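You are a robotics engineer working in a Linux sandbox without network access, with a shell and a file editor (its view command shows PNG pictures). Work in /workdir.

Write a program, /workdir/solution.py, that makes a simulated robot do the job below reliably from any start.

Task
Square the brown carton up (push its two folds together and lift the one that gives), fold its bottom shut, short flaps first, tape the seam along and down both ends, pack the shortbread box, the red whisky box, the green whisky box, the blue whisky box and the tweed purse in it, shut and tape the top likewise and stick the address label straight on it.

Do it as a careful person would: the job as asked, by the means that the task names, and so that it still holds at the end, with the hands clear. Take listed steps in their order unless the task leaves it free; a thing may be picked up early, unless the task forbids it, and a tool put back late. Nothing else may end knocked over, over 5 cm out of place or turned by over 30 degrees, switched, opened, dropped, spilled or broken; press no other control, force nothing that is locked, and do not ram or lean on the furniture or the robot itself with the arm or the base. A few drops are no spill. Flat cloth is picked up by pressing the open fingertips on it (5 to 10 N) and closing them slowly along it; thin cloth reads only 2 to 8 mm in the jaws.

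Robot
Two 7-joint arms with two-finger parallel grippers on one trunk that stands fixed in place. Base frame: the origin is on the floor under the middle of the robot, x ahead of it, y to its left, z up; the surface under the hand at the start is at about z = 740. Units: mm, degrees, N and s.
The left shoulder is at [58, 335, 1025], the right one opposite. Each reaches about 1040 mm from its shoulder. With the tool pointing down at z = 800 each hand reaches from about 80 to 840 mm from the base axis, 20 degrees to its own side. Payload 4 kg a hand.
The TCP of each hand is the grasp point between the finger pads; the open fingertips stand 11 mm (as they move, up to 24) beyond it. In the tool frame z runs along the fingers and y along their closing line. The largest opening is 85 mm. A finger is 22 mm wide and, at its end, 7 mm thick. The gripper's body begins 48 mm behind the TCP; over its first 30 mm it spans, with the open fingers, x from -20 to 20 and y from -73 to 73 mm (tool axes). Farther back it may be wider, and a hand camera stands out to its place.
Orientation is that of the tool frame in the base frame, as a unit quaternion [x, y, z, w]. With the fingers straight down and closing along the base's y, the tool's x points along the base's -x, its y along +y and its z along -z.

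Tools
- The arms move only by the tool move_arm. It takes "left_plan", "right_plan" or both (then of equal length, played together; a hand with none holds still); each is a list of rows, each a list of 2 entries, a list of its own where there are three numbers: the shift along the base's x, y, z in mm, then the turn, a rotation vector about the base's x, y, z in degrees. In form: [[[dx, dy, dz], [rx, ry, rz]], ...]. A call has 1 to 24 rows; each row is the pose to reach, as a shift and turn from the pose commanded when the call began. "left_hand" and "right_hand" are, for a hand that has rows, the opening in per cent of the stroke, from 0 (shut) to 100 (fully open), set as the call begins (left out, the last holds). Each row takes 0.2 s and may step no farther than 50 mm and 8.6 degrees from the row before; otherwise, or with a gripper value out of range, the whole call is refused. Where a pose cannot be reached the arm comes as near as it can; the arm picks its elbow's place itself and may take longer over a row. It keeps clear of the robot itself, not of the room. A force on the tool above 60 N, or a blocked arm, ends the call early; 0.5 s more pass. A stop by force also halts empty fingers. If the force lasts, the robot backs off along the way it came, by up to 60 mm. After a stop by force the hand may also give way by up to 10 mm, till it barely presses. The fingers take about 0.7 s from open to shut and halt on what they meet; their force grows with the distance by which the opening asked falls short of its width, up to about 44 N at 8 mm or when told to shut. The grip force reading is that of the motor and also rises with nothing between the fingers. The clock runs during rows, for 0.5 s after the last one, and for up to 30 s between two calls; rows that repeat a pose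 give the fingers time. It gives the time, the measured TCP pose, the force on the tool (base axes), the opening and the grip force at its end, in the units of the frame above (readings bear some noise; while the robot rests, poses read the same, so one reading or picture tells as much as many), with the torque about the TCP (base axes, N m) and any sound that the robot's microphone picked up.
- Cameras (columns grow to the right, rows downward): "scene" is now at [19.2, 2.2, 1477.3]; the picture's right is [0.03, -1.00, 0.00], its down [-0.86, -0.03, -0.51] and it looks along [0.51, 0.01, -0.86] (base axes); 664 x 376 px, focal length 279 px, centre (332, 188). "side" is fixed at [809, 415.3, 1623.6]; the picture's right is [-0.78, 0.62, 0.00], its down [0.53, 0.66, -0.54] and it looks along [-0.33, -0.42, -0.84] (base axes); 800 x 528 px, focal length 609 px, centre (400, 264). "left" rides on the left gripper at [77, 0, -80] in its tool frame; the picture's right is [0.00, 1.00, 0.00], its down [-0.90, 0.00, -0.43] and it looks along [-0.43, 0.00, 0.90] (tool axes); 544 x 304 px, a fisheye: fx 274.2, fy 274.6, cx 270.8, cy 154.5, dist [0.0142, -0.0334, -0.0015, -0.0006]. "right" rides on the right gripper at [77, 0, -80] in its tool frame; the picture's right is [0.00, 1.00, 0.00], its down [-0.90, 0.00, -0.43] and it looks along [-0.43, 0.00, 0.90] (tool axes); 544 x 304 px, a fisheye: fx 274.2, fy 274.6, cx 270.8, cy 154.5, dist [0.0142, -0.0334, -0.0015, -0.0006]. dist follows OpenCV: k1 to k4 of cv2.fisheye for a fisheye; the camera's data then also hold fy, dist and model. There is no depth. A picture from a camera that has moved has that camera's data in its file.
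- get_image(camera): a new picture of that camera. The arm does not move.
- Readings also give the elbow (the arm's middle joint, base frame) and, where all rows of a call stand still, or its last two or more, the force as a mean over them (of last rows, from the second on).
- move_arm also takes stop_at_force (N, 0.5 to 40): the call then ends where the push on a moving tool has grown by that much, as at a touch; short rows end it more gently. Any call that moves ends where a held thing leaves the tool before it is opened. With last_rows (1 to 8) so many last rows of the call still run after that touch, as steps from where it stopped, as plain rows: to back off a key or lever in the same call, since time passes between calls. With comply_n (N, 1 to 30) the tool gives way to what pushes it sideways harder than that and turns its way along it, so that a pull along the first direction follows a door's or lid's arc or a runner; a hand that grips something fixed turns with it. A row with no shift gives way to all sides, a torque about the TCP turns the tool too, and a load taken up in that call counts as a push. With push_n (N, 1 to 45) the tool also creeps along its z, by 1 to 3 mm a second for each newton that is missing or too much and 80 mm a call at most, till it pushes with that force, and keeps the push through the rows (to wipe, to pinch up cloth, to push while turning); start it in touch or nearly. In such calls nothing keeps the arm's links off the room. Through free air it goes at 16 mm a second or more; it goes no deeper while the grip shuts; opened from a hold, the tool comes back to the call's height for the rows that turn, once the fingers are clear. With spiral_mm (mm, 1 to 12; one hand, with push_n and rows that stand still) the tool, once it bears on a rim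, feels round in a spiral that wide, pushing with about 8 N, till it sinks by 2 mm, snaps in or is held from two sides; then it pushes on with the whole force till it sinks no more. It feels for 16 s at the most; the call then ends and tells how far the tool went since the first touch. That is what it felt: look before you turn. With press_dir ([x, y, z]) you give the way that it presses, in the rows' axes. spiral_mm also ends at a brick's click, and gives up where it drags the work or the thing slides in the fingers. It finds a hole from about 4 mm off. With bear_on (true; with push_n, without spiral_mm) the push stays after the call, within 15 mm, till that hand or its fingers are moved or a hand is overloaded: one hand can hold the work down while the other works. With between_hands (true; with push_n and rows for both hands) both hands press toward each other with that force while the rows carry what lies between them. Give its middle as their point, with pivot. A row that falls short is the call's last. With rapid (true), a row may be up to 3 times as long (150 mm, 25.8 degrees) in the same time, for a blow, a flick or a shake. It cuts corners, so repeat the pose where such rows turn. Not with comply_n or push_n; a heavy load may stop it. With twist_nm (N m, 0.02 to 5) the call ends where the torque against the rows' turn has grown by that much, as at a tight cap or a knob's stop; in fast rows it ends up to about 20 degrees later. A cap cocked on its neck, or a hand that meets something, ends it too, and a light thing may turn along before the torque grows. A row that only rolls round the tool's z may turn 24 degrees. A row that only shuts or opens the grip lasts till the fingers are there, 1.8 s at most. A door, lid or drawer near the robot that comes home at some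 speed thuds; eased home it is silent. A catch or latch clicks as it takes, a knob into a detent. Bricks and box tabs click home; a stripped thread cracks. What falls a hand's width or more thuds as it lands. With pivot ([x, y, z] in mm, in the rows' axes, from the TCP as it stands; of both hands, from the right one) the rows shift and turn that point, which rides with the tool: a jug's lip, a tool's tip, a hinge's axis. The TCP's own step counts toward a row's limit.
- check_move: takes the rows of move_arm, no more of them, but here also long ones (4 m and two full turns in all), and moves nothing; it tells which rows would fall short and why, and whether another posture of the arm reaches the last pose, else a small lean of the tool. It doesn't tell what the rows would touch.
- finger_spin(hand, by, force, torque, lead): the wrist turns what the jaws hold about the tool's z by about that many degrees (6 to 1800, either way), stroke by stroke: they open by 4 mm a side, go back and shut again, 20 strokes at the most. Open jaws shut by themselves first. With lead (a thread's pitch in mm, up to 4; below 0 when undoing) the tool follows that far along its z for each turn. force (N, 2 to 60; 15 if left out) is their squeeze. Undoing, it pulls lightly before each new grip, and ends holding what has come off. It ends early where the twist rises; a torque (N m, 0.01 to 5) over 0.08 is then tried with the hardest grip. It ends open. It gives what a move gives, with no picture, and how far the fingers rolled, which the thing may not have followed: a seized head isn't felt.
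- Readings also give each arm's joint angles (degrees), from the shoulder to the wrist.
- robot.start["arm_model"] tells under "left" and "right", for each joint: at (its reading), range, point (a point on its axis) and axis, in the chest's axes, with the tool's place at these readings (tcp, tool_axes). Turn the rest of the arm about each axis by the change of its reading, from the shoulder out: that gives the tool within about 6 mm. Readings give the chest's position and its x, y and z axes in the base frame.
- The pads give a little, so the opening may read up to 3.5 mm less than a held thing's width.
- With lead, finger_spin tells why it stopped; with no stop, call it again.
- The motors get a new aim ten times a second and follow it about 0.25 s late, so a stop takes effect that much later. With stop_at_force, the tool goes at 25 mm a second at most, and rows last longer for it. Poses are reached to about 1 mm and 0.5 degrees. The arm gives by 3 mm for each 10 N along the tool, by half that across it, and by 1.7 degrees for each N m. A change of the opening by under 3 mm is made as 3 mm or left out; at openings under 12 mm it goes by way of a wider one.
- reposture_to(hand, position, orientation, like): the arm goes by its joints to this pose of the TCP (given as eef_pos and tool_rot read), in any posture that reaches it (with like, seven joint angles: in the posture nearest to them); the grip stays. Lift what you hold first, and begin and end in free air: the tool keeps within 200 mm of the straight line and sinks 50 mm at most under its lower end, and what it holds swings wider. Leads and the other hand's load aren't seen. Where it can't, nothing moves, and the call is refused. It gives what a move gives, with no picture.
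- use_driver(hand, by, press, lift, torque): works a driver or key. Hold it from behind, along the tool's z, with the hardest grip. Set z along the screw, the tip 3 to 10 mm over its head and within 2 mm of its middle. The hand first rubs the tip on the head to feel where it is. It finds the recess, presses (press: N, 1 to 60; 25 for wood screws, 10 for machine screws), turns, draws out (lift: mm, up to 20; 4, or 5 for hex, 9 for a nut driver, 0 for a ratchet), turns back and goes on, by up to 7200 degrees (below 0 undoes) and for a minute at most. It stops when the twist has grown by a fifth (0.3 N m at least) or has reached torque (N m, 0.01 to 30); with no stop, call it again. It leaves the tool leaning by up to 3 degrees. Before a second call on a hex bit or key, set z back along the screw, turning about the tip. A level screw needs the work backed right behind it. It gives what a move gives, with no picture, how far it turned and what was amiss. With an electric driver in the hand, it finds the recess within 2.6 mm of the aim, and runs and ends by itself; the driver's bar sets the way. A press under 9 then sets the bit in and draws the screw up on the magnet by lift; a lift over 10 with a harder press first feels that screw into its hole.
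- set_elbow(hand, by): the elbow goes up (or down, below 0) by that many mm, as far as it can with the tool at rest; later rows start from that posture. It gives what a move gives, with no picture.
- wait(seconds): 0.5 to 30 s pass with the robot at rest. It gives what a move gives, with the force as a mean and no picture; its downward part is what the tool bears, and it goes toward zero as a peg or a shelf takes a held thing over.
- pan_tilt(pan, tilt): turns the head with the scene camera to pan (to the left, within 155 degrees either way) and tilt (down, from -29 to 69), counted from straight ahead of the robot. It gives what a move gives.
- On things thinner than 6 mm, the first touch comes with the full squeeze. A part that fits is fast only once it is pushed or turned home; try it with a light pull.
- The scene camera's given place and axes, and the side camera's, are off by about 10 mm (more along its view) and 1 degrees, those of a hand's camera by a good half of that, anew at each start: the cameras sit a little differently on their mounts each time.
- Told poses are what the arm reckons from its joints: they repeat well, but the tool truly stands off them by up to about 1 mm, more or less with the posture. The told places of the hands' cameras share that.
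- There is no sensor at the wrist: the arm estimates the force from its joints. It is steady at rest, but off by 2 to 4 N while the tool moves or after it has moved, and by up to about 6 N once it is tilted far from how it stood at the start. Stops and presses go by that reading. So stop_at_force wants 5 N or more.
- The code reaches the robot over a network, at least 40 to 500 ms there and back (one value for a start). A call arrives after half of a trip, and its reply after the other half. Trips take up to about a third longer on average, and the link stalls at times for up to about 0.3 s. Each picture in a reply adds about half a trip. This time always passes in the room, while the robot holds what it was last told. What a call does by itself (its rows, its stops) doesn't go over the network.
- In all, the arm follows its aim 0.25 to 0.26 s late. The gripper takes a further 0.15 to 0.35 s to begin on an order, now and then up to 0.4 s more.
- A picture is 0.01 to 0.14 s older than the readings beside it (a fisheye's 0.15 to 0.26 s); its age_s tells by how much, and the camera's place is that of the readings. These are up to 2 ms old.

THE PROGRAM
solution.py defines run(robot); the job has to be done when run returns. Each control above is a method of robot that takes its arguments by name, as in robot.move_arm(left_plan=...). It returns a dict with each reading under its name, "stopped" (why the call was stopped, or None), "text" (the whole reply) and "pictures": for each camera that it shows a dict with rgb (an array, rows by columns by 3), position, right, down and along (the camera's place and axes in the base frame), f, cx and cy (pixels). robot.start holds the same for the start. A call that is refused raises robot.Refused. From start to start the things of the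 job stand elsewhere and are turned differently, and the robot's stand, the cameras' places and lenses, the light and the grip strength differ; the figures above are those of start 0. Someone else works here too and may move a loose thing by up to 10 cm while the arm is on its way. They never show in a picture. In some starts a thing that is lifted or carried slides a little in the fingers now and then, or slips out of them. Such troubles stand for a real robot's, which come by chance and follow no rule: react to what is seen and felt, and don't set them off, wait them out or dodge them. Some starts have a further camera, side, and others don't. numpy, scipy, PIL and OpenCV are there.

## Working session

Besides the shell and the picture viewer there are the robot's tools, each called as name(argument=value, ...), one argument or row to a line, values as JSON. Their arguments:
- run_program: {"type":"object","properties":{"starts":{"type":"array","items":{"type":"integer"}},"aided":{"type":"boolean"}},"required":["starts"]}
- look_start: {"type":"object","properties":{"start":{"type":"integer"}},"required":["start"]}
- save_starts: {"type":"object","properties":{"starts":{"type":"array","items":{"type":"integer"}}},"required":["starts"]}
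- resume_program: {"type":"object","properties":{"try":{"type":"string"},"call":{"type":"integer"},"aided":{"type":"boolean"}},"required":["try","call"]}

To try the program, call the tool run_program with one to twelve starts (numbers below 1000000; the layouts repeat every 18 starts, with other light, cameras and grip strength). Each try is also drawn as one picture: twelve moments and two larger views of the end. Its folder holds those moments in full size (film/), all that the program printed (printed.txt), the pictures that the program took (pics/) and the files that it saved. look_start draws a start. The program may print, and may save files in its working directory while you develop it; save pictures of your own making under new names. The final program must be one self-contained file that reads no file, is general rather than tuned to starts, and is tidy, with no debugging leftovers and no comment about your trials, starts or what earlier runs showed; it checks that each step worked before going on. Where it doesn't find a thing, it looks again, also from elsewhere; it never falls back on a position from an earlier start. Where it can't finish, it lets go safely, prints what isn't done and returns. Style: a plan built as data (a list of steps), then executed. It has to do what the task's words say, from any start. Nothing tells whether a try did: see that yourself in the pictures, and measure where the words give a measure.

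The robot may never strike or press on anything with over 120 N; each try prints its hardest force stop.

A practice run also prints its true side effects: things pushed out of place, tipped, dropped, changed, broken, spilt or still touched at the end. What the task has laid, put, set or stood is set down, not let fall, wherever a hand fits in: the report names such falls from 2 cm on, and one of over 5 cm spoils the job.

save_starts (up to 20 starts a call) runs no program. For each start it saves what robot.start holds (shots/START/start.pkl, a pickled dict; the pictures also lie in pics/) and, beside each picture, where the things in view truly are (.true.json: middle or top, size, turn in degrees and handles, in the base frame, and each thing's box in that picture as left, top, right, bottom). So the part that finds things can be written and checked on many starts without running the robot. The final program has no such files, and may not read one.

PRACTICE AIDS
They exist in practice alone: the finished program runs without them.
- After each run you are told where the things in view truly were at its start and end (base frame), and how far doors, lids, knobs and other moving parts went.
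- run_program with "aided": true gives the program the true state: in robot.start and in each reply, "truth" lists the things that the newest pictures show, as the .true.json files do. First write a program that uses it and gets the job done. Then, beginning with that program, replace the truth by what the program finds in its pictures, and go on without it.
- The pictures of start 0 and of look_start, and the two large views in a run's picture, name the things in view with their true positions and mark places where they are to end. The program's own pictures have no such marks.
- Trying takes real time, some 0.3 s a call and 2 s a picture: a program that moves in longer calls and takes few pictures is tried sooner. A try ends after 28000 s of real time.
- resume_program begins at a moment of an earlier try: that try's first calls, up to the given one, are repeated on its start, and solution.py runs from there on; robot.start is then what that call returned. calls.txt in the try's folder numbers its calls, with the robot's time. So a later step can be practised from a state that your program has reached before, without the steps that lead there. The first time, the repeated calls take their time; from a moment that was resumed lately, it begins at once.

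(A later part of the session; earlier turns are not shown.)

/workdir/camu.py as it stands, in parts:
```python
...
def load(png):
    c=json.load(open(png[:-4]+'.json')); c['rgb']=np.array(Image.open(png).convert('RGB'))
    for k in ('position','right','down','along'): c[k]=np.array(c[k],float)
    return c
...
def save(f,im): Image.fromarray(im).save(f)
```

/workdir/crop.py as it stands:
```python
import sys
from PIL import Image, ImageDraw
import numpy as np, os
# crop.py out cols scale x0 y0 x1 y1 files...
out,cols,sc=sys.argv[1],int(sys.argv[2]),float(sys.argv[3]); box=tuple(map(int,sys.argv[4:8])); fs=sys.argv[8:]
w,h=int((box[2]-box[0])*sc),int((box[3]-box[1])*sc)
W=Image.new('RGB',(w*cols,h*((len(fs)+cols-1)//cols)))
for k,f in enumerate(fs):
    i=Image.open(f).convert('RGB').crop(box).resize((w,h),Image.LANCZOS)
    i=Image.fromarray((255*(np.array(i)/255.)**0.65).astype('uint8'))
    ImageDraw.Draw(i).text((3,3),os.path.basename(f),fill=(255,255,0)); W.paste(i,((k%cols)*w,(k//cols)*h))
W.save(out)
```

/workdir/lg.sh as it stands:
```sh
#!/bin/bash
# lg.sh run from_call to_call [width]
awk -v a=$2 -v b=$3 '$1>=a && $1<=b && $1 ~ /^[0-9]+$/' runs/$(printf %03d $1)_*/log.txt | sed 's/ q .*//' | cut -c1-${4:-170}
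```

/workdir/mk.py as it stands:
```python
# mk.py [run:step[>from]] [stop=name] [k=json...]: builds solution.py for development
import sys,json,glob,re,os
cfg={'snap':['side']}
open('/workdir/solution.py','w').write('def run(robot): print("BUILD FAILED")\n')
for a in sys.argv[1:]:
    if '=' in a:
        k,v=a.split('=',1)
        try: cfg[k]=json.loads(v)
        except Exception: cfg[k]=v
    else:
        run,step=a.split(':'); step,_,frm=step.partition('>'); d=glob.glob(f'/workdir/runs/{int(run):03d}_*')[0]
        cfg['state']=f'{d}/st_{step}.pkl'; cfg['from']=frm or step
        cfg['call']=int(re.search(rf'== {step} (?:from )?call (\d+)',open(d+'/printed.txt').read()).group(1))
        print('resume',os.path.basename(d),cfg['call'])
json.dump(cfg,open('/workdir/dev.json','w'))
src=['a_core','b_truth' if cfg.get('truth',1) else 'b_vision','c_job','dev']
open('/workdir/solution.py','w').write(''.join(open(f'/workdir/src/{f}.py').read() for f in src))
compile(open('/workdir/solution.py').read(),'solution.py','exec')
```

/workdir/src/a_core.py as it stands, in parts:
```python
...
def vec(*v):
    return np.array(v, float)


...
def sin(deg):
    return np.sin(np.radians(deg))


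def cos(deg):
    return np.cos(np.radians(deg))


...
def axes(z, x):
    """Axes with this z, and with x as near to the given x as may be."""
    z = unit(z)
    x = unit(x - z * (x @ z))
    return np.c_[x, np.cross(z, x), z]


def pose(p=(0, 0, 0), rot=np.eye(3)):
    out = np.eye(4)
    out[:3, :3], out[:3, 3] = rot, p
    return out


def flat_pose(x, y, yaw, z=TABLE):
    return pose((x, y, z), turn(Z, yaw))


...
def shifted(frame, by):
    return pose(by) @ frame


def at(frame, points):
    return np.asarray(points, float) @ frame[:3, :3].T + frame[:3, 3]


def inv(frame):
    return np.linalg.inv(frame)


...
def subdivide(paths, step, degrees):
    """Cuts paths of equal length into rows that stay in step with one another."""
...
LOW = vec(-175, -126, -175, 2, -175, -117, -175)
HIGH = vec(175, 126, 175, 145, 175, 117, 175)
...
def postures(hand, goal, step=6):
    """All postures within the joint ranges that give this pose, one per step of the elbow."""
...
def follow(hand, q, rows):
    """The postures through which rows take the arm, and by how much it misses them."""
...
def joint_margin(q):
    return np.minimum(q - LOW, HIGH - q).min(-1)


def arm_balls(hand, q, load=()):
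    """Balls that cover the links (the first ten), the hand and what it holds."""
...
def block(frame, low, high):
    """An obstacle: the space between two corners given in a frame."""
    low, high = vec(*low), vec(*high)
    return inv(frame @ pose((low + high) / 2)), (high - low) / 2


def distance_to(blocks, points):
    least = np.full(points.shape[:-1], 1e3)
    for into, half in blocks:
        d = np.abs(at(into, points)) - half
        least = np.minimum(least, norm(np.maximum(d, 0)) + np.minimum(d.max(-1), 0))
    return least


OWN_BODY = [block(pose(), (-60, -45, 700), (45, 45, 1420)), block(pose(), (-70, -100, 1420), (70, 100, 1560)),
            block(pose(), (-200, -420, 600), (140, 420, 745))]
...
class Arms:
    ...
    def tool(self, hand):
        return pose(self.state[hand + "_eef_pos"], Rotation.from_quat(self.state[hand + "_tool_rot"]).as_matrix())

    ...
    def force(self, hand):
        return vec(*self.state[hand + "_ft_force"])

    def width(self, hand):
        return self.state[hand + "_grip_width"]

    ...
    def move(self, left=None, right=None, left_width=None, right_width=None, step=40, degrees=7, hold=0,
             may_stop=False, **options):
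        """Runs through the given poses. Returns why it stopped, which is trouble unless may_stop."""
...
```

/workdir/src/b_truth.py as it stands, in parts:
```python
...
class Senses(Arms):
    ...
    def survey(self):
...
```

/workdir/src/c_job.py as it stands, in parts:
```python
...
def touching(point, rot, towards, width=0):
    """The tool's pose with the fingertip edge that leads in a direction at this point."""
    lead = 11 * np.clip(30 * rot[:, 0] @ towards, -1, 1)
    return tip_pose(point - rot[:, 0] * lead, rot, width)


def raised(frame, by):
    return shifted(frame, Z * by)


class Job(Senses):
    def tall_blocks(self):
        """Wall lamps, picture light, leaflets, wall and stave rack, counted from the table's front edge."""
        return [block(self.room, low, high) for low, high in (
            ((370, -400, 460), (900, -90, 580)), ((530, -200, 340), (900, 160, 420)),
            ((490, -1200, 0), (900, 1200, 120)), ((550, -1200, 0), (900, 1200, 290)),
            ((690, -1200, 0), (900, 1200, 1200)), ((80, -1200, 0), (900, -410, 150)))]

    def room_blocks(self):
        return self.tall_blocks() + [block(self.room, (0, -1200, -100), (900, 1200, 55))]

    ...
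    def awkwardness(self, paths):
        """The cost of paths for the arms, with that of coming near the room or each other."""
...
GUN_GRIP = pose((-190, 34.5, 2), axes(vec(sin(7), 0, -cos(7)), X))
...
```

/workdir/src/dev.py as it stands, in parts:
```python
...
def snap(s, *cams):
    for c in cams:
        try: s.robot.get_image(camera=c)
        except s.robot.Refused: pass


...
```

View /workdir/v/a.png

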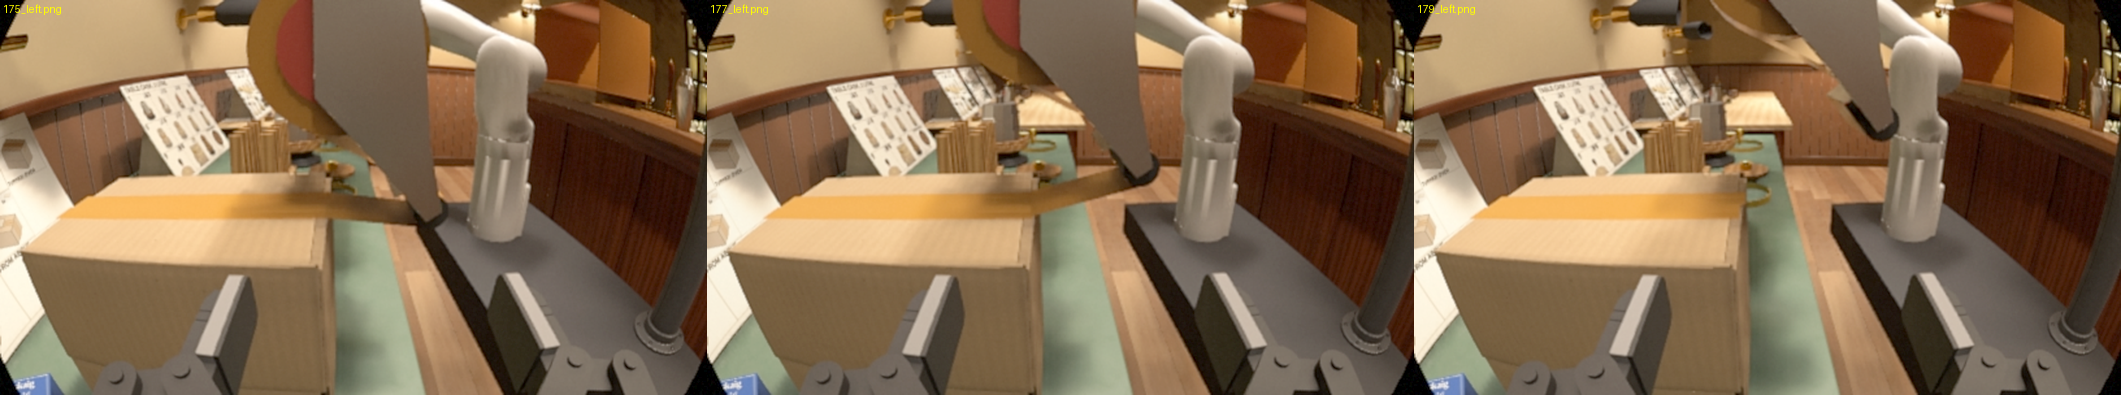

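```bash
cd /workdir && python crop.py v/a.png 1 4 260 160 460 310 runs/033_start0/pics/181_scene.png; python crop.py v/b.png 1 4 200 60 400 260 runs/033_start0/pics/179_left.png; python - <<'E'
from PIL import Image
a=Image.open('/workdir/v/a.png');b=Image.open('/workdir/v/b.png')
W=Image.new('RGB',(1600,800));W.paste(a,(0,0));W.paste(b,(800,0));W.save('/workdir/v/a.png')
E
```

```text
(no output)
```

View /workdir/v/a.png

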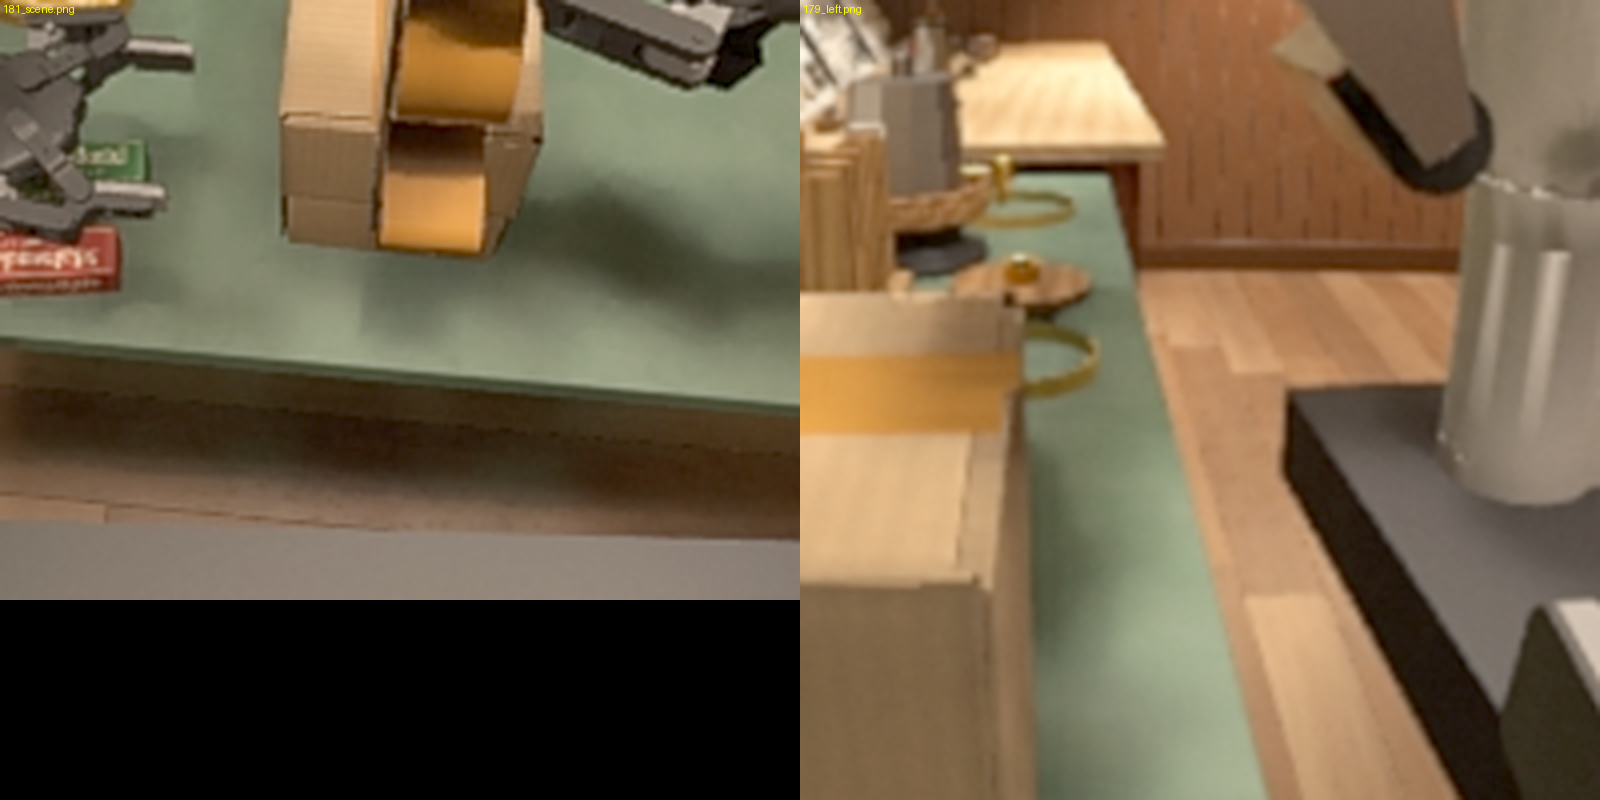

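```bash
cd /workdir
cat > kstudy5.py <<'E'
import sys,json,pickle
G={}; exec(open('src/a_core.py').read()+open('src/b_truth.py').read()+open('src/c_job.py').read(),G); globals().update({k:v for k,v in G.items() if not k.startswith('__')})
LAY=json.load(open('layouts.json'))
class R: pass
def mk(k):
    r=R(); r.start=pickle.load(open(f'shots/{k}/start.pkl','rb')); r.start['truth']=LAY[str(k)]['truth']; j=Job(r); j.survey(); j.obstacles=lambda h:j.room_blocks(); return j
def path(j,topz,psi,beta,cam,p0,p1,dx=0):
    top=flat_pose(j.spot[0]+dx,j.spot[1],psi,topz)
    grip=pose((-192,34.5,2),axes(vec(-sin(beta),0,-cos(beta)),cam*X))
    g=lambda a,h,p: pose(at(top,(a,0,h)),axes(-top[:3,1],-top[:3,0]*cos(p)-Z*sin(p)))@grip
    return [g(140,-50,p0),g(125,-50,p0),g(125,0,p0),g(110,12,70),g(60,12,90),g(-60,12,105),g(-110,12,125),g(-125,0,p1),g(-125,-50,p1),g(-125,-50,128)]
if __name__=='__main__':
    ks=sorted(range(18),key=lambda k:LAY[str(k)]['room'][0][3]); print([(k,round(LAY[str(k)]['room'][0][3]),round(LAY[str(k)]['room'][1][3])) for k in ks])
    J=[mk(k) for k in (ks[0],ks[3],0,ks[-1])]
    for topz in (919,847):
      for p0,p1 in ((60,145),(40,160)):
        print('top',topz,p0,p1)
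        for psi in (10,-10,-30,-50,-70,-90):
            print(psi,' | '.join(f'b{b}: '+','.join(f"{min(999,j.awkwardness({'right':path(j,topz,psi,b,-1,p0,p1)})):.0f}" for j in J) for b in (-7,10,20,30)),flush=True)
E
python kstudy5.py
```

```text
[(10, 201, 93), (12, 248, -79), (17, 251, 65), (1, 252, 9), (0, 258, -50), (13, 259, 18), (5, 260, 32), (4, 274, 127), (16, 284, 98), (11, 292, 62), (15, 299, -13), (6, 310, -45), (7, 310, -83), (2, 319, 133), (14, 323, 100), (8, 327, 70), (9, 366, 72), (3, 369, -93)]
top 919 60 145
10 b-7: 999,999,999,999 | b10: 808,999,957,999 | b20: 231,300,246,20 | b30: 312,689,577,12
-10 b-7: 648,999,999,999 | b10: 339,485,533,328 | b20: 240,289,316,189 | b30: 137,153,173,95
-30 b-7: 999,612,728,911 | b10: 606,367,714,686 | b20: 226,333,487,427 | b30: 161,207,292,232
-50 b-7: 656,999,999,427 | b10: 791,513,444,333 | b20: 605,296,453,344 | b30: 303,293,312,232
-70 b-7: 999,999,999,239 | b10: 999,999,999,303 | b20: 999,999,999,312 | b30: 999,796,550,201
-90 b-7: 999,999,999,999 | b10: 999,999,999,999 | b20: 728,999,999,999 | b30: 502,999,999,999
top 919 40 160
10 b-7: 999,999,999,999 | b10: 999,999,999,999 | b20: 999,999,999,161 | b30: 789,999,953,56
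-10 b-7: 999,999,999,999 | b10: 663,999,999,422 | b20: 292,522,510,234 | b30: 192,228,246,157
-30 b-7: 999,891,867,999 | b10: 999,785,957,949 | b20: 471,470,647,555 | b30: 236,254,346,295
-50 b-7: 660,999,999,790 | b10: 999,999,982,901 | b20: 754,555,726,659 | b30: 426,383,411,297
-70 b-7: 999,342,433,243 | b10: 999,999,999,310 | b20: 999,999,601,318 | b30: 999,999,798,237
-90 b-7: 999,999,999,999 | b10: 999,999,999,999 | b20: 806,999,999,999 | b30: 468,392,999,999
top 847 60 145
10 b-7: 999,999,999,999 | b10: 930,999,852,999 | b20: 999,999,999,183 | b30: 999,999,999,999
-10 b-7: 413,999,999,961 | b10: 319,419,448,283 | b20: 347,383,402,304 | b30: 999,999,999,999
-30 b-7: 999,454,657,999 | b10: 999,975,999,999 | b20: 498,457,504,465 | b30: 999,999,999,999
-50 b-7: 711,999,999,530 | b10: 999,999,999,999 | b20: 756,601,790,533 | b30: 999,999,999,999
-70 b-7: 999,999,999,336 | b10: 999,999,999,364 | b20: 999,999,926,334 | b30: 999,999,999,999
-90 b-7: 999,999,999,999 | b10: 999,999,999,999 | b20: 685,999,999,999 | b30: 611,598,619,511
top 847 40 160
10 b-7: 999,999,999,999 | b10: 999,999,999,999 | b20: 999,999,999,999 | b30: 999,999,999,999
-10 b-7: 999,999,999,999 | b10: 999,999,999,449 | b20: 999,999,999,999 | b30: 999,999,999,999
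-30 b-7: 999,999,999,999 | b10: 999,999,999,999 | b20: 999,999,999,999 | b30: 999,999,999,999
-50 b-7: 999,999,999,999 | b10: 999,999,999,999 | b20: 999,999,999,999 | b30: 999,999,999,999
-70 b-7: 999,999,999,879 | b10: 999,999,833,425 | b20: 999,999,999,999 | b30: 999,999,999,999
-90 b-7: 999,999,999,999 | b10: 999,999,999,999 | b20: 764,464,999,999 | b30: 999,999,999,751
```

```bash
cd /workdir && cat > kstudy6.py <<'E'
from kstudy5 import *
def ev(j,P):
    q=postures('right',P[0],8)
    if not len(q): return -99,None
    tr,miss=follow('right',q,subdivide([P],45,9)[0])
    jm=joint_margin(tr).min(0); c,r=arm_balls('right',tr)
    blocks=j.tall_blocks()+OWN_BODY+[block(j.room,(0,-1200,-100),(900,1200,0)),block(j.room,(390,-420,0),(900,-220,80))]
    cl=(distance_to(blocks,c)-r).min((0,2))
    sc=np.minimum(jm*2,cl)-5*np.maximum(0,miss-2); i=sc.argmax()
    m=np.minimum(tr[:,i]-LOW,HIGH-tr[:,i]).min(0)
    return sc[i],f"J{m.argmin()+1}={jm[i]:.0f} c{cl[i]:.0f}"
if __name__=='__main__':
  J=[mk(k) for k in (10,12,0,2,3)]
  for topz in (919,847):
    for p0,p1 in ((55,145),):
        print('top',topz,p0,p1)
        for b in (-7,5,15,25):
          for psi in (10,0,-10,-25,-50):
            print('b',b,'psi',psi,' | '.join('%4.0f %-12s'%ev(j,path(j,topz,psi,b,-1,p0,p1)) for j in J),flush=True)
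E
python kstudy6.py
```

```text
top 919 55 145
b -7 psi 10  -55 J4=-22 c-55  |  -99 None         |  -99 None         |  -99 None         |  -99 None        
b -7 psi 0  -46 J4=-23 c-35  | -109 J4=-35 c-41  |  -56 J4=-28 c-42  |  -13 J4=-7 c-9    |  -99 None        
b -7 psi -10  -29 J4=-13 c-29  | -1990 J4=-43 c-58  | -736 J4=-42 c-20  |   -8 J4=-1 c-8    | -166 J4=-34 c-9  
b -7 psi -25  -56 J4=2 c-56    |  -62 J4=-28 c-34  |  -62 J4=-28 c-43  |  -32 J4=12 c-32   | -192 J6=-52 c-27 
b -7 psi -50  -46 J4=4 c-46    |  -79 J4=-5 c-79   |  -67 J4=-4 c-67   |   26 J4=18 c26    |  -15 J4=-4 c-15  
b 5 psi 10  -34 J6=-14 c-34  |  -27 J4=-4 c-27   |  -45 J4=-2 c-45   |  -99 None         |  -99 None        
b 5 psi 0  -32 J4=-16 c-17  |  -35 J4=-17 c-2   |  -29 J4=-15 c-24  |   -1 J4=-1 c9     |   -9 J4=-4 c16   
b 5 psi -10  -26 J4=-13 c-5   |  -84 J4=-35 c2    |  -58 J4=-29 c-1   |    2 J4=1 c13     |  -33 J4=-17 c10  
b 5 psi -25  -23 J4=-2 c-23   | -120 J6=-60 c13   |  -87 J6=-41 c-37  |   15 J4=10 c15    |  -64 J4=-32 c33  
b 5 psi -50  -54 J6=-1 c-54   |  -34 J4=-11 c-34  |  -24 J4=-10 c-24  |   23 J4=14 c23    |  -19 J4=-10 c35  
b 15 psi 10  -19 J6=-4 c-19   |   -6 J7=-3 c-6    |  -24 J4=4 c-24    |   21 J4=10 c25    |   20 J4=10 c32   
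b 15 psi 0  -17 J4=-9 c4     |  -18 J4=-9 c15    |  -13 J4=-6 c-4    |   13 J4=6 c27     |    5 J4=3 c29    
b 15 psi -10  -18 J4=-9 c16    |  -38 J4=-19 c22   |  -33 J4=-16 c17   |   11 J4=5 c28     |  -16 J4=-8 c30   
b 15 psi -25   -3 J4=-1 c6     |  -50 J4=-25 c-48  |  -46 J4=-23 c-41  |    8 J4=12 c8     |  -39 J4=-19 c-32 
b 15 psi -50  -47 J5=-16 c-47  |  -24 J4=-12 c-1   |  -21 J4=-11 c6    |   19 J6=14 c19    |  -21 J4=-10 c-15 
b 25 psi 10  -10 J4=6 c-10    |    9 J5=7 c9      |  -16 J7=2 c-16    |   19 J4=20 c19    |   21 J5=11 c21   
b 25 psi 0    0 J4=0 c14     |   -1 J4=-1 c20    |    3 J4=2 c11     |   30 J4=15 c34    |   20 J4=10 c22   
b 25 psi -10   -4 J4=-2 c-1    |  -18 J4=-9 c15    |  -13 J4=-7 c-1    |   25 J4=13 c28    |    1 J4=1 c41    
b 25 psi -25    4 J4=2 c10     |  -31 J4=-15 c-15  |  -27 J4=-14 c-15  |   16 J6=12 c16    |  -19 J4=-9 c-1   
b 25 psi -50  -15 J6=-7 c-15   |  -17 J4=-8 c-9    |  -17 J4=-7 c-17   |   18 J6=9 c26     |  -13 J4=-7 c-12  
top 847 55 145
b -7 psi 10  -69 J4=-22 c-69  |  -99 None         |  -99 None         |  -99 None         |  -99 None        
b -7 psi 0  -45 J4=-23 c-30  |  -72 J4=-34 c-13  |  -55 J4=-28 c-37  |  -13 J4=-7 c31    |  -99 None        
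b -7 psi -10  -29 J4=-13 c-29  | -549 J6=-50 c-32  | -1100 J4=-38 c-101 |   -2 J4=-1 c31    |  -65 J4=-33 c-63 
b -7 psi -25  -56 J4=-2 c-56   |  -93 J6=-41 c-84  |  -99 J6=-49 c17   |  -32 J4=11 c-32   | -204 J6=-61 c-27 
b -7 psi -50  -46 J4=-1 c-46   |  -79 J4=-12 c-79  |  -67 J4=-10 c-67  |   15 J4=14 c15    |  -20 J4=-10 c-15 
b 5 psi 10  -34 J4=-10 c-34  |  -22 J4=-3 c-22   |  -45 J4=-1 c-45   |  -99 None         |  -99 None        
b 5 psi 0  -29 J4=-14 c-12  |  -31 J4=-15 c-29  |  -26 J4=-13 c-20  |    1 J4=1 c25     |   -6 J4=-3 c17   
b 5 psi -10  -23 J4=-11 c-9   |  -56 J4=-28 c-37  |  -49 J4=-24 c-18  |    3 J4=2 c3      |  -29 J4=-15 c-28 
b 5 psi -25  -23 J6=-4 c-23   |  -55 J4=-28 c-31  |  -52 J4=-26 c-49  |  -28 J4=10 c-28   |  -52 J4=-26 c-11 
b 5 psi -50  -54 J6=-7 c-54   |  -34 J4=-14 c-34  |  -33 J6=-15 c-33  |  -23 J4=13 c-23   |  -34 J4=-12 c-34 
b 15 psi 10  -51 J4=-0 c-51   |  -31 J4=5 c-31    |  -51 J7=-21 c-51  |  -99 None         |  -99 None        
b 15 psi 0  -12 J4=-5 c-12   |  -11 J4=-5 c-11   |  -27 J4=-3 c-27   |   -6 J4=9 c-6     |  -11 J4=5 c-11   
b 15 psi -10  -11 J4=-6 c-11   |  -28 J4=-14 c-4   |  -24 J4=-12 c-11  |   14 J6=7 c14     |   -9 J4=-5 c2    
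b 15 psi -25  -15 J6=-6 c-15   |  -36 J4=-18 c-34  |  -34 J4=-17 c-29  |  -15 J6=7 c-15    |  -29 J4=-14 c-20 
b 15 psi -50  -47 J5=-14 c-47  |  -23 J6=-11 c-19  |  -38 J6=-19 c-38  |    1 J6=9 c1      |  -27 J4=-9 c-27  
b 25 psi 10  -53 J6=-14 c-53  |  -53 J7=-17 c-53  |  -53 J5=8 c-53    |  -52 J6=-25 c-52  |  -43 J5=-20 c-43 
b 25 psi 0  -53 J4=4 c-53    |  -50 J4=4 c-50    |  -53 J7=-20 c-53  |   -8 J4=18 c-8    |  -40 J4=13 c-40  
b 25 psi -10  -31 J6=-5 c-31   |   -7 J4=-4 c-7    |  -46 J6=-13 c-46  |   20 J6=11 c20    |    7 J4=5 c7     
b 25 psi -25   -7 J6=-0 c-7    |  -18 J4=-9 c-16   |  -15 J4=-8 c-14   |    4 J6=2 c4      |   -8 J4=-4 c-7   
b 25 psi -50  -26 J6=-13 c-24  |  -11 J4=-4 c-11   |  -25 J6=-11 c-25  |   -1 J6=0 c-1     |  -15 J6=-8 c-9   
```

```bash
cd /workdir && python - <<'E'
import json,numpy as np
from PIL import Image, ImageDraw
L=json.load(open('layouts.json'))
W=Image.new('RGB',(6*330,3*250),'white'); d=ImageDraw.Draw(W)
for k in range(18):
    l=L[str(k)]; R=np.array(l['room']); ox,oy=(k%6)*330,(k//6)*250
    f=lambda x,y:(ox+165-y*0.3,oy+245-x*0.28)
    d.rectangle([ox,oy,ox+329,oy+249],outline='gray'); d.text((ox+3,oy+3),f"{k}",fill='black')
    P=lambda a,b:tuple((R@[a,b,0,1])[:2])
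    d.line([f(*P(0,-450)),f(*P(0,450))],fill='green'); d.line([f(*P(490,-250)),f(*P(490,250))],fill='gray')
    for y in (330,-330): d.ellipse([f(60,y)[0]-8,f(60,y)[1]-8,f(60,y)[0]+8,f(60,y)[1]+8],outline='black')
    d.line([f(500,500),f(500,-500)],fill=(220,220,255)); d.line([f(0,0),f(800,0)],fill=(220,220,255))
    for t in l['truth']:
        n=t['name']
        if n.startswith('brown') and n!='brown carton' or 'size' not in t: continue
        c=np.array(t['centre'][:2]); a=np.radians(t['yaw']); u=np.array([np.cos(a),np.sin(a)]); v=np.array([-u[1],u[0]]); s=t['size']
        col={'whi':'blue','sho':'orange','twe':'brown','red':'red','add':'purple','bro':'tan'}.get(n[:3],'gray')
        if 'connector' in n: col='gray'
        d.polygon([f(*(c+u*s[0]/2*i+v*s[1]/2*j)) for i,j in ((1,1),(1,-1),(-1,-1),(-1,1))],outline=col)
W.save('v/a.png')
print(L['0']['truth'][1])
E
```

```text
{'name': 'shortbread box', 'centre': [566.0, 215.0, 758.0], 'size': [110.0, 55.0, 36.0], 'yaw': -105.0, 'tilt': 0, 'foot_top_z': [740.0, 776.0], 'box': [223, 110, 305, 168]}
```

View /workdir/v/a.png

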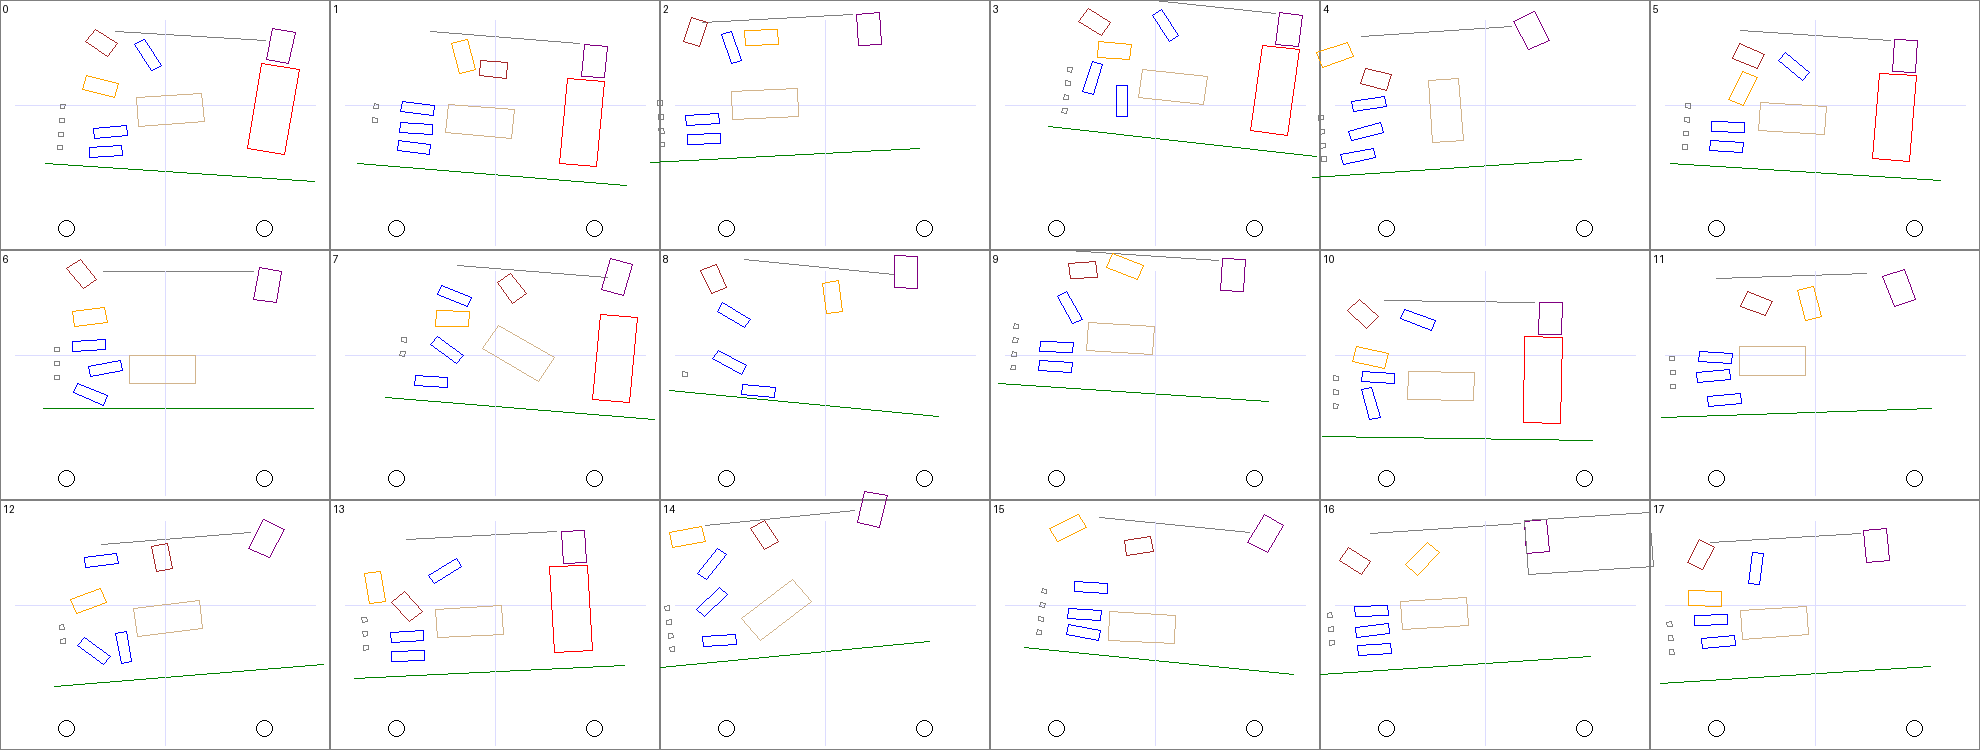

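```bash
cd /workdir && cat > pre.py <<'E'
s=job
g, top = s.gun_pose, s.top()
def where():
    G=inv(top)@s.tool('right')@inv(GUN_GRIP); return G[0,3],G[2,3]
down = dict(push_n=9, press_dir=[0, 0, -1])
s.move(right=[g(155, -52, 78, 140), g(155, -52, 60), g(135, -52, 50)], step=30)
s.move(right=g(124, -52, 50), step=3, hold=2)
for f,h in ((4,-44),(6,-36),(8,-28),(10,-20),(10,-8)):
    s.move(right=s.aim['right'],hold=4,push_n=f,press_dir=(-top[:3,0]).tolist())
    s.move(right=raised(s.aim['right'],h-where()[1]),step=2,push_n=f,press_dir=(-top[:3,0]).tolist())
    print(f,where(),s.force('right'),s.state['right_torque'],s.width('right'))
s.snap('side')
s.move(right=[g(122, -4, 54), g(121, 9, 62), g(113, 15, 72), g(104, 14, 80)], step=4)
s.move(right=s.aim["right"], hold=5, **down)
s.snap("side")
height = where()[1]
s.move(right=[g(70, height, 85), g(-10, height, 85)], step=8, **down)
rot = axes(-top[:3, 1] * sin(35) - Z * cos(35), -top[:3, 0])
hold = touching(at(top, (20, 55, 0)), rot, -Z)
s.move(left=raised(s.aim["left"], 25), step=15)
s.move(left=[shifted(s.aim["left"], top[:3, 1] * 90), shifted(hold, top[:3, 1] * 20 + Z * 25), raised(hold, 8)], left_width=0)
s.move(left=raised(hold, 3), hold=6, push_n=16, press_dir=[0, 0, -1], bear_on=True)
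s.move(right=g(-106, height, 90), step=8, **down)
s.move(right=[g(-120, 12, 90), g(-150, 5, 90)], step=5)
for a,h,p in ((-150,-20,90),(-150,-38,90),(-143,-38,90),(-143,-25,80),(-140,-18,70),(-133,-12,66),(-128,-10,66),(-124,-10,66)):
    s.move(right=g(a, h, p), step=4); print(a,h,p,s.force('right'))
s.snap("side")
s.move(right=[g(-150, 0, 80), g(-150, 30, 90)], step=5)
s.snap("side", "scene")
E
python mk.py '30:tape1' stop=tape1 pre=/workdir/pre.py
```

```text
resume 030_start0 99
```

resume_program(
  try="030_start0",
  call=99,
  aided=true,
)

```text
start 0: the program crashed; ended at 303 s after 3 calls; force stops 0; side effects: parcel back bottom is still touched; parcel front bottom is still touched; tape gun is still touched; picture: runs/034_start0/film.png
truly, at the start (base frame, mm): brown carton middle [483.0, -17.0, 742.0], turned -86.0 degrees; shortbread box middle [566.0, 215.0, 758.0], turned -105.0 degrees; brown carton inside top [439.0, -21.0, 818.0], turned -86.0 degrees; whisky box middle [333.0, 197.0, 758.0], turned 94.0 degrees; whisky box middle [403.0, 183.0, 758.0], turned -85.0 degrees; whisky box middle [678.0, 57.0, 758.0], turned -149.0 degrees; tweed purse middle [722.0, 212.0, 752.0], turned 54.0 degrees; address label middle [710.0, -386.0, 815.0], turned -101.0 degrees; brown carton back bottom flap middle [406.0, -173.0, 751.0], turned to 0.0 degrees (shut 90.0, open 0.0); brown carton back wall middle [495.0, -167.0, 751.0], turned to 178.0 degrees (shut 90.0, open 0.0); blue connector middle [495.0, 341.0, 748.0], turned 176.0 degrees; red connector middle [445.0, 344.0, 748.0], turned 176.0 degrees; white connector middle [395.0, 347.0, 748.0], turned 176.0 degrees; brown carton back top flap middle [583.0, -160.0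, 751.0], turned to 0.0 degrees (shut 90.0, open 0.0); yellow connector middle [348.0, 350.0, 748.0], turned 176.0 degrees; red tape gun middle [486.0, -361.0, 769.0], turned -9.0 degrees
truly, at the end (base frame, mm): brown carton middle [473.0, 22.0, 866.0], turned 177.0 degrees; shortbread box middle [566.0, 215.0, 758.0], turned -105.0 degrees; brown carton inside top [468.0, -55.0, 911.0], turned 177.0 degrees; whisky box middle [333.0, 197.0, 758.0], turned 94.0 degrees; whisky box middle [403.0, 183.0, 758.0], turned -85.0 degrees; whisky box middle [678.0, 57.0, 758.0], turned -149.0 degrees; tweed purse middle [722.0, 212.0, 752.0], turned 54.0 degrees; address label middle [710.0, -386.0, 815.0], turned -101.0 degrees; brown carton right bottom flap middle [393.0, -51.0, 913.0], turned to 90.0 degrees (shut 90.0, open 0.0); red tape gun middle [724.0, -63.0, 944.0], turned 164.0 degrees; brown carton right wall middle [355.0, -48.0, 866.0], turned to 88.6 degrees (shut 90.0, open 0.0); brown carton back bottom flap middle [463.0, -93.0, 917.0], turned to 90.3 degrees (shut 90.0, open 0.0); brown carton front bottom flap middle [470.0, -16.0, 917.0], turned to 90.3 degrees (shut 90.0, open 0.0); brown carton back wall middle [460.0, -131.0, 866.0], turned to 91.4 degrees (shut 90.0, open 0.0); brown carton left bottom flap middle [540.0, -58.0, 913.0], turned to 90.0 degrees (shut 90.0, open 0.0); brown carton right top flap middle [355.0, -48.0, 782.0], turned to -0.0 degrees (shut 90.0, open 0.0)
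truly, parts that move: brown carton back bottom flap turns from 90 (shut) to 0 (open) degrees: 0 at the start, 0 to 90.3 on the way, 90.3 at the end; brown carton back wall turns from 90 (shut) to 0 (open) degrees: 178 at the start, 91.4 to 178 on the way, 91.4 at the end; brown carton back top flap turns from 90 (shut) to 0 (open) degrees: 0 at the start, 0 to 0 on the way, 0 at the end; brown carton right bottom flap turns from 90 (shut) to 0 (open) degrees: 90 at the start, 90 to 90 on the way, 90 at the end; brown carton right wall turns from 90 (shut) to 0 (open) degrees: 88.6 at the start, 88.6 to 88.6 on the way, 88.6 at the end; brown carton front bottom flap turns from 90 (shut) to 0 (open) degrees: 90.3 at the start, 90.3 to 90.3 on the way, 90.3 at the end; brown carton left bottom flap turns from 90 (shut) to 0 (open) degrees: 90 at the start, 90 to 90 on the way, 90 at the end; brown carton right top flap turns from 90 (shut) to 0 (open) degrees: -0 at the start, -0 to -0 on the way, -0 at the end
Traceback (most recent call last):
  File "solution.py", line 814, in run
    if CFG.get('pre'): exec(open(CFG['pre']).read(), globals(), {'job': job})
                       ~~~~^^^^^^^^^^^^^^^^^^^^^^^^^^^^^^^^^^^^^^^^^^^^^^^^^^
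  File "<string>", line 10, in <module>
  File "<string>", line 4, in where
NameError: name 'top' is not defined
```

```bash
cd /workdir && sed -i "s/exec(open(CFG\['pre'\]).read(), globals(), {'job': job})/exec(open(CFG['pre']).read(), {**globals(), 'job': job})/" src/dev.py && python mk.py '30:tape1' stop=tape1 pre=/workdir/pre.py
```

```text
resume 030_start0 99
```

resume_program(
  try="030_start0",
  call=99,
  aided=true,
)

```text
start 0: the program crashed; ended at 324 s after 14 calls; force stops 0; side effects: parcel back bottom is still touched; parcel front bottom is still touched; tape gun is still touched; picture: runs/035_start0/film.png
truly, at the start (base frame, mm): brown carton middle [483.0, -17.0, 742.0], turned -86.0 degrees; shortbread box middle [566.0, 215.0, 758.0], turned -105.0 degrees; brown carton inside top [439.0, -21.0, 818.0], turned -86.0 degrees; whisky box middle [333.0, 197.0, 758.0], turned 94.0 degrees; whisky box middle [403.0, 183.0, 758.0], turned -85.0 degrees; whisky box middle [678.0, 57.0, 758.0], turned -149.0 degrees; tweed purse middle [722.0, 212.0, 752.0], turned 54.0 degrees; address label middle [710.0, -386.0, 815.0], turned -101.0 degrees; brown carton back bottom flap middle [406.0, -173.0, 751.0], turned to 0.0 degrees (shut 90.0, open 0.0); brown carton back wall middle [495.0, -167.0, 751.0], turned to 178.0 degrees (shut 90.0, open 0.0); blue connector middle [495.0, 341.0, 748.0], turned 176.0 degrees; red connector middle [445.0, 344.0, 748.0], turned 176.0 degrees; white connector middle [395.0, 347.0, 748.0], turned 176.0 degrees; brown carton back top flap middle [583.0, -160.0, 751.0], turned to 0.0 degrees (shut 90.0, open 0.0); yellow connector middle [348.0, 350.0, 748.0], turned 176.0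 degrees; red tape gun middle [486.0, -361.0, 769.0], turned -9.0 degrees
truly, at the end (base frame, mm): brown carton middle [472.0, 20.0, 866.0], turned 176.0 degrees; shortbread box middle [566.0, 215.0, 758.0], turned -105.0 degrees; brown carton inside top [467.0, -57.0, 911.0], turned 176.0 degrees; whisky box middle [333.0, 197.0, 758.0], turned 94.0 degrees; whisky box middle [403.0, 183.0, 758.0], turned -85.0 degrees; whisky box middle [678.0, 57.0, 758.0], turned -149.0 degrees; tweed purse middle [722.0, 212.0, 752.0], turned 54.0 degrees; address label middle [710.0, -386.0, 815.0], turned -101.0 degrees; brown carton right bottom flap middle [392.0, -52.0, 913.0], turned to 90.0 degrees (shut 90.0, open 0.0); red tape gun middle [687.0, -54.0, 1069.0], turned 149.0 degrees; brown carton right wall middle [354.0, -49.0, 866.0], turned to 88.8 degrees (shut 90.0, open 0.0); brown carton back bottom flap middle [461.0, -95.0, 917.0], turned to 90.3 degrees (shut 90.0, open 0.0); brown carton front bottom flap middle [469.0, -18.0, 917.0], turned to 90.3 degrees (shut 90.0, open 0.0); brown carton back wall middle [458.0, -133.0, 866.0], turned to 91.2 degrees (shut 90.0, open 0.0); brown carton left bottom flap middle [539.0, -62.0, 913.0], turned to 90.0 degrees (shut 90.0, open 0.0); brown carton right top flap middle [354.0, -49.0, 782.0], turned to -0.0 degrees (shut 90.0, open 0.0)
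truly, parts that move: brown carton back bottom flap turns from 90 (shut) to 0 (open) degrees: 0 at the start, 0 to 90.3 on the way, 90.3 at the end; brown carton back wall turns from 90 (shut) to 0 (open) degrees: 178 at the start, 91.2 to 178 on the way, 91.2 at the end; brown carton back top flap turns from 90 (shut) to 0 (open) degrees: 0 at the start, 0 to 0 on the way, 0 at the end; brown carton right bottom flap turns from 90 (shut) to 0 (open) degrees: 90 at the start, 90 to 90 on the way, 90 at the end; brown carton right wall turns from 90 (shut) to 0 (open) degrees: 88.6 at the start, 88.6 to 88.8 on the way, 88.8 at the end; brown carton front bottom flap turns from 90 (shut) to 0 (open) degrees: 90.3 at the start, 90.3 to 90.3 on the way, 90.3 at the end; brown carton left bottom flap turns from 90 (shut) to 0 (open) degrees: 90 at the start, 90 to 90 on the way, 90 at the end; brown carton right top flap turns from 90 (shut) to 0 (open) degrees: -0 at the start, -0 to -0 on the way, -0 at the end
4 (np.float64(118.76109252210156), np.float64(-44.573477377469516)) [ 3.2 -2.2 -3.2] [-0.15, -0.38, 0.24] 22.0
6 (np.float64(118.21748244627287), np.float64(-36.716110780892436)) [ 6.3 -1.8 -4.7] [-0.11, -0.79, 0.38] 22.0
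8 (np.float64(116.71513691114288), np.float64(-30.31703012270947)) [ 7.7 -1.1 -6.6] [0.13, -0.81, 0.47] 22.0
10 (np.float64(114.18446155621942), np.float64(-28.299210257793504)) [  7.3  -2.4 -16.5] [0.01, -1.15, 0.22] 22.4
111 ['heard: rip']
10 (np.float64(109.73013980530732), np.float64(-24.572793004717198)) [  9.   -0.6 -15.9] [-0.25, -1.17, 0.02] 22.8
Traceback (most recent call last):
  File "solution.py", line 814, in run
    if CFG.get('pre'): exec(open(CFG['pre']).read(), {**globals(), 'job': job})
                       ~~~~^^^^^^^^^^^^^^^^^^^^^^^^^^^^^^^^^^^^^^^^^^^^^^^^^^^^
  File "<string>", line 13, in <module>
  File "solution.py", line 296, in move
    raise Trouble(stopped)
<run_path>.Trouble: the right hand fell short
```

```bash
cd /workdir && ./lg.sh 35 100 150 250 | cut -d' ' -f1,5-7,11-11,18-; python crop.py v/a.png 1 4 230 150 420 300 runs/035_start0/pics/*side.png | tail -1; ls runs/035_start0/pics; grep -c . runs/035_start0/calls.txt; tail -4 runs/035_start0/calls.txt | cut -c1-300
```

```text
100 r752,-72,993 F1,-1,0 w22 Fb90
101 r741,-72,988 F1,-1,-1 w22 Fb90
102 r739,-72,988 F2,-1,0 w22 Fb90
103 r737,-73,997 F3,-2,-3 w22 Fb90
104 r735,-73,997 F6,-2,-3 w22 Fb90
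105 r735,-72,1006 F6,-2,-5 w22 Fb90
106 r734,-73,1006 F7,-2,-3 w22 Fb90
107 r733,-72,1013 F8,-1,-7 w22 Fb90
108 r732,-72,1014 F10,-1,-6 w22 Fb90
109 r730,-73,1016 F7,-2,-16 w22 Fb90
110 r728,-72,1017 F8,-1,-13 w22 Fb90
111 r724,-74,1021 F9,-1,-16 w23 Fb90
113 r689,-66,1116 F2,-1,-1 w22 Fb90
134_side.json
134_side.png
148_side.json
148_side.png
113
110 315.8 s move_arm
111 318.3 s move_arm
112 318.4 s get_image
113 323.9 s move_arm
```

```bash
cd /workdir && python crop.py v/a.png 2 4 180 130 400 330 runs/035_start0/pics/148_side.png runs/035_start0/film/$(ls runs/035_start0/film | tail -1); ls runs/035_start0/film; ./lg.sh 35 108 113 250
```

```text
00_296s.png
01_296s.png
02_296s.png
03_312s.png
04_312s.png
05_312s.png
06_312s.png
07_312s.png
08_312s.png
09_324s.png
10_324s.png
11_324s.png
108 l386,-52,936 F-2,4,17 w72 r732,-72,1014 F10,-1,-6 w22 Bb90 Bw91 C[471,22,867]y177t90 Fb90 Lb90 Rb90 Rw89 
109 l385,-53,936 F-5,4,18 w72 r730,-73,1016 F7,-2,-16 w22 Bb90 Bw91 C[470,21,868]y177t90 Fb90 Lb90 Rb90 Rw89 
110 l384,-53,936 F-5,4,18 w72 r728,-72,1017 F8,-1,-13 w22 Bb90 Bw91 C[470,21,868]y177t90 Fb90 Lb90 Rb90 Rw89 
111 l384,-54,936 F-6,3,18 w73 r724,-74,1021 F9,-1,-16 w23 Bb90 Bw91 C[470,19,869]y176t90 Fb90 Lb90 Rb90 Rw89 ['heard: rip']
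113 l387,-52,936 F-1,3,17 w72 r689,-66,1116 F2,-1,-1 w22 Bb90 Bw91 C[472,20,866]y176t90 Fb90 Lb90 Rb90 Rw89 
```

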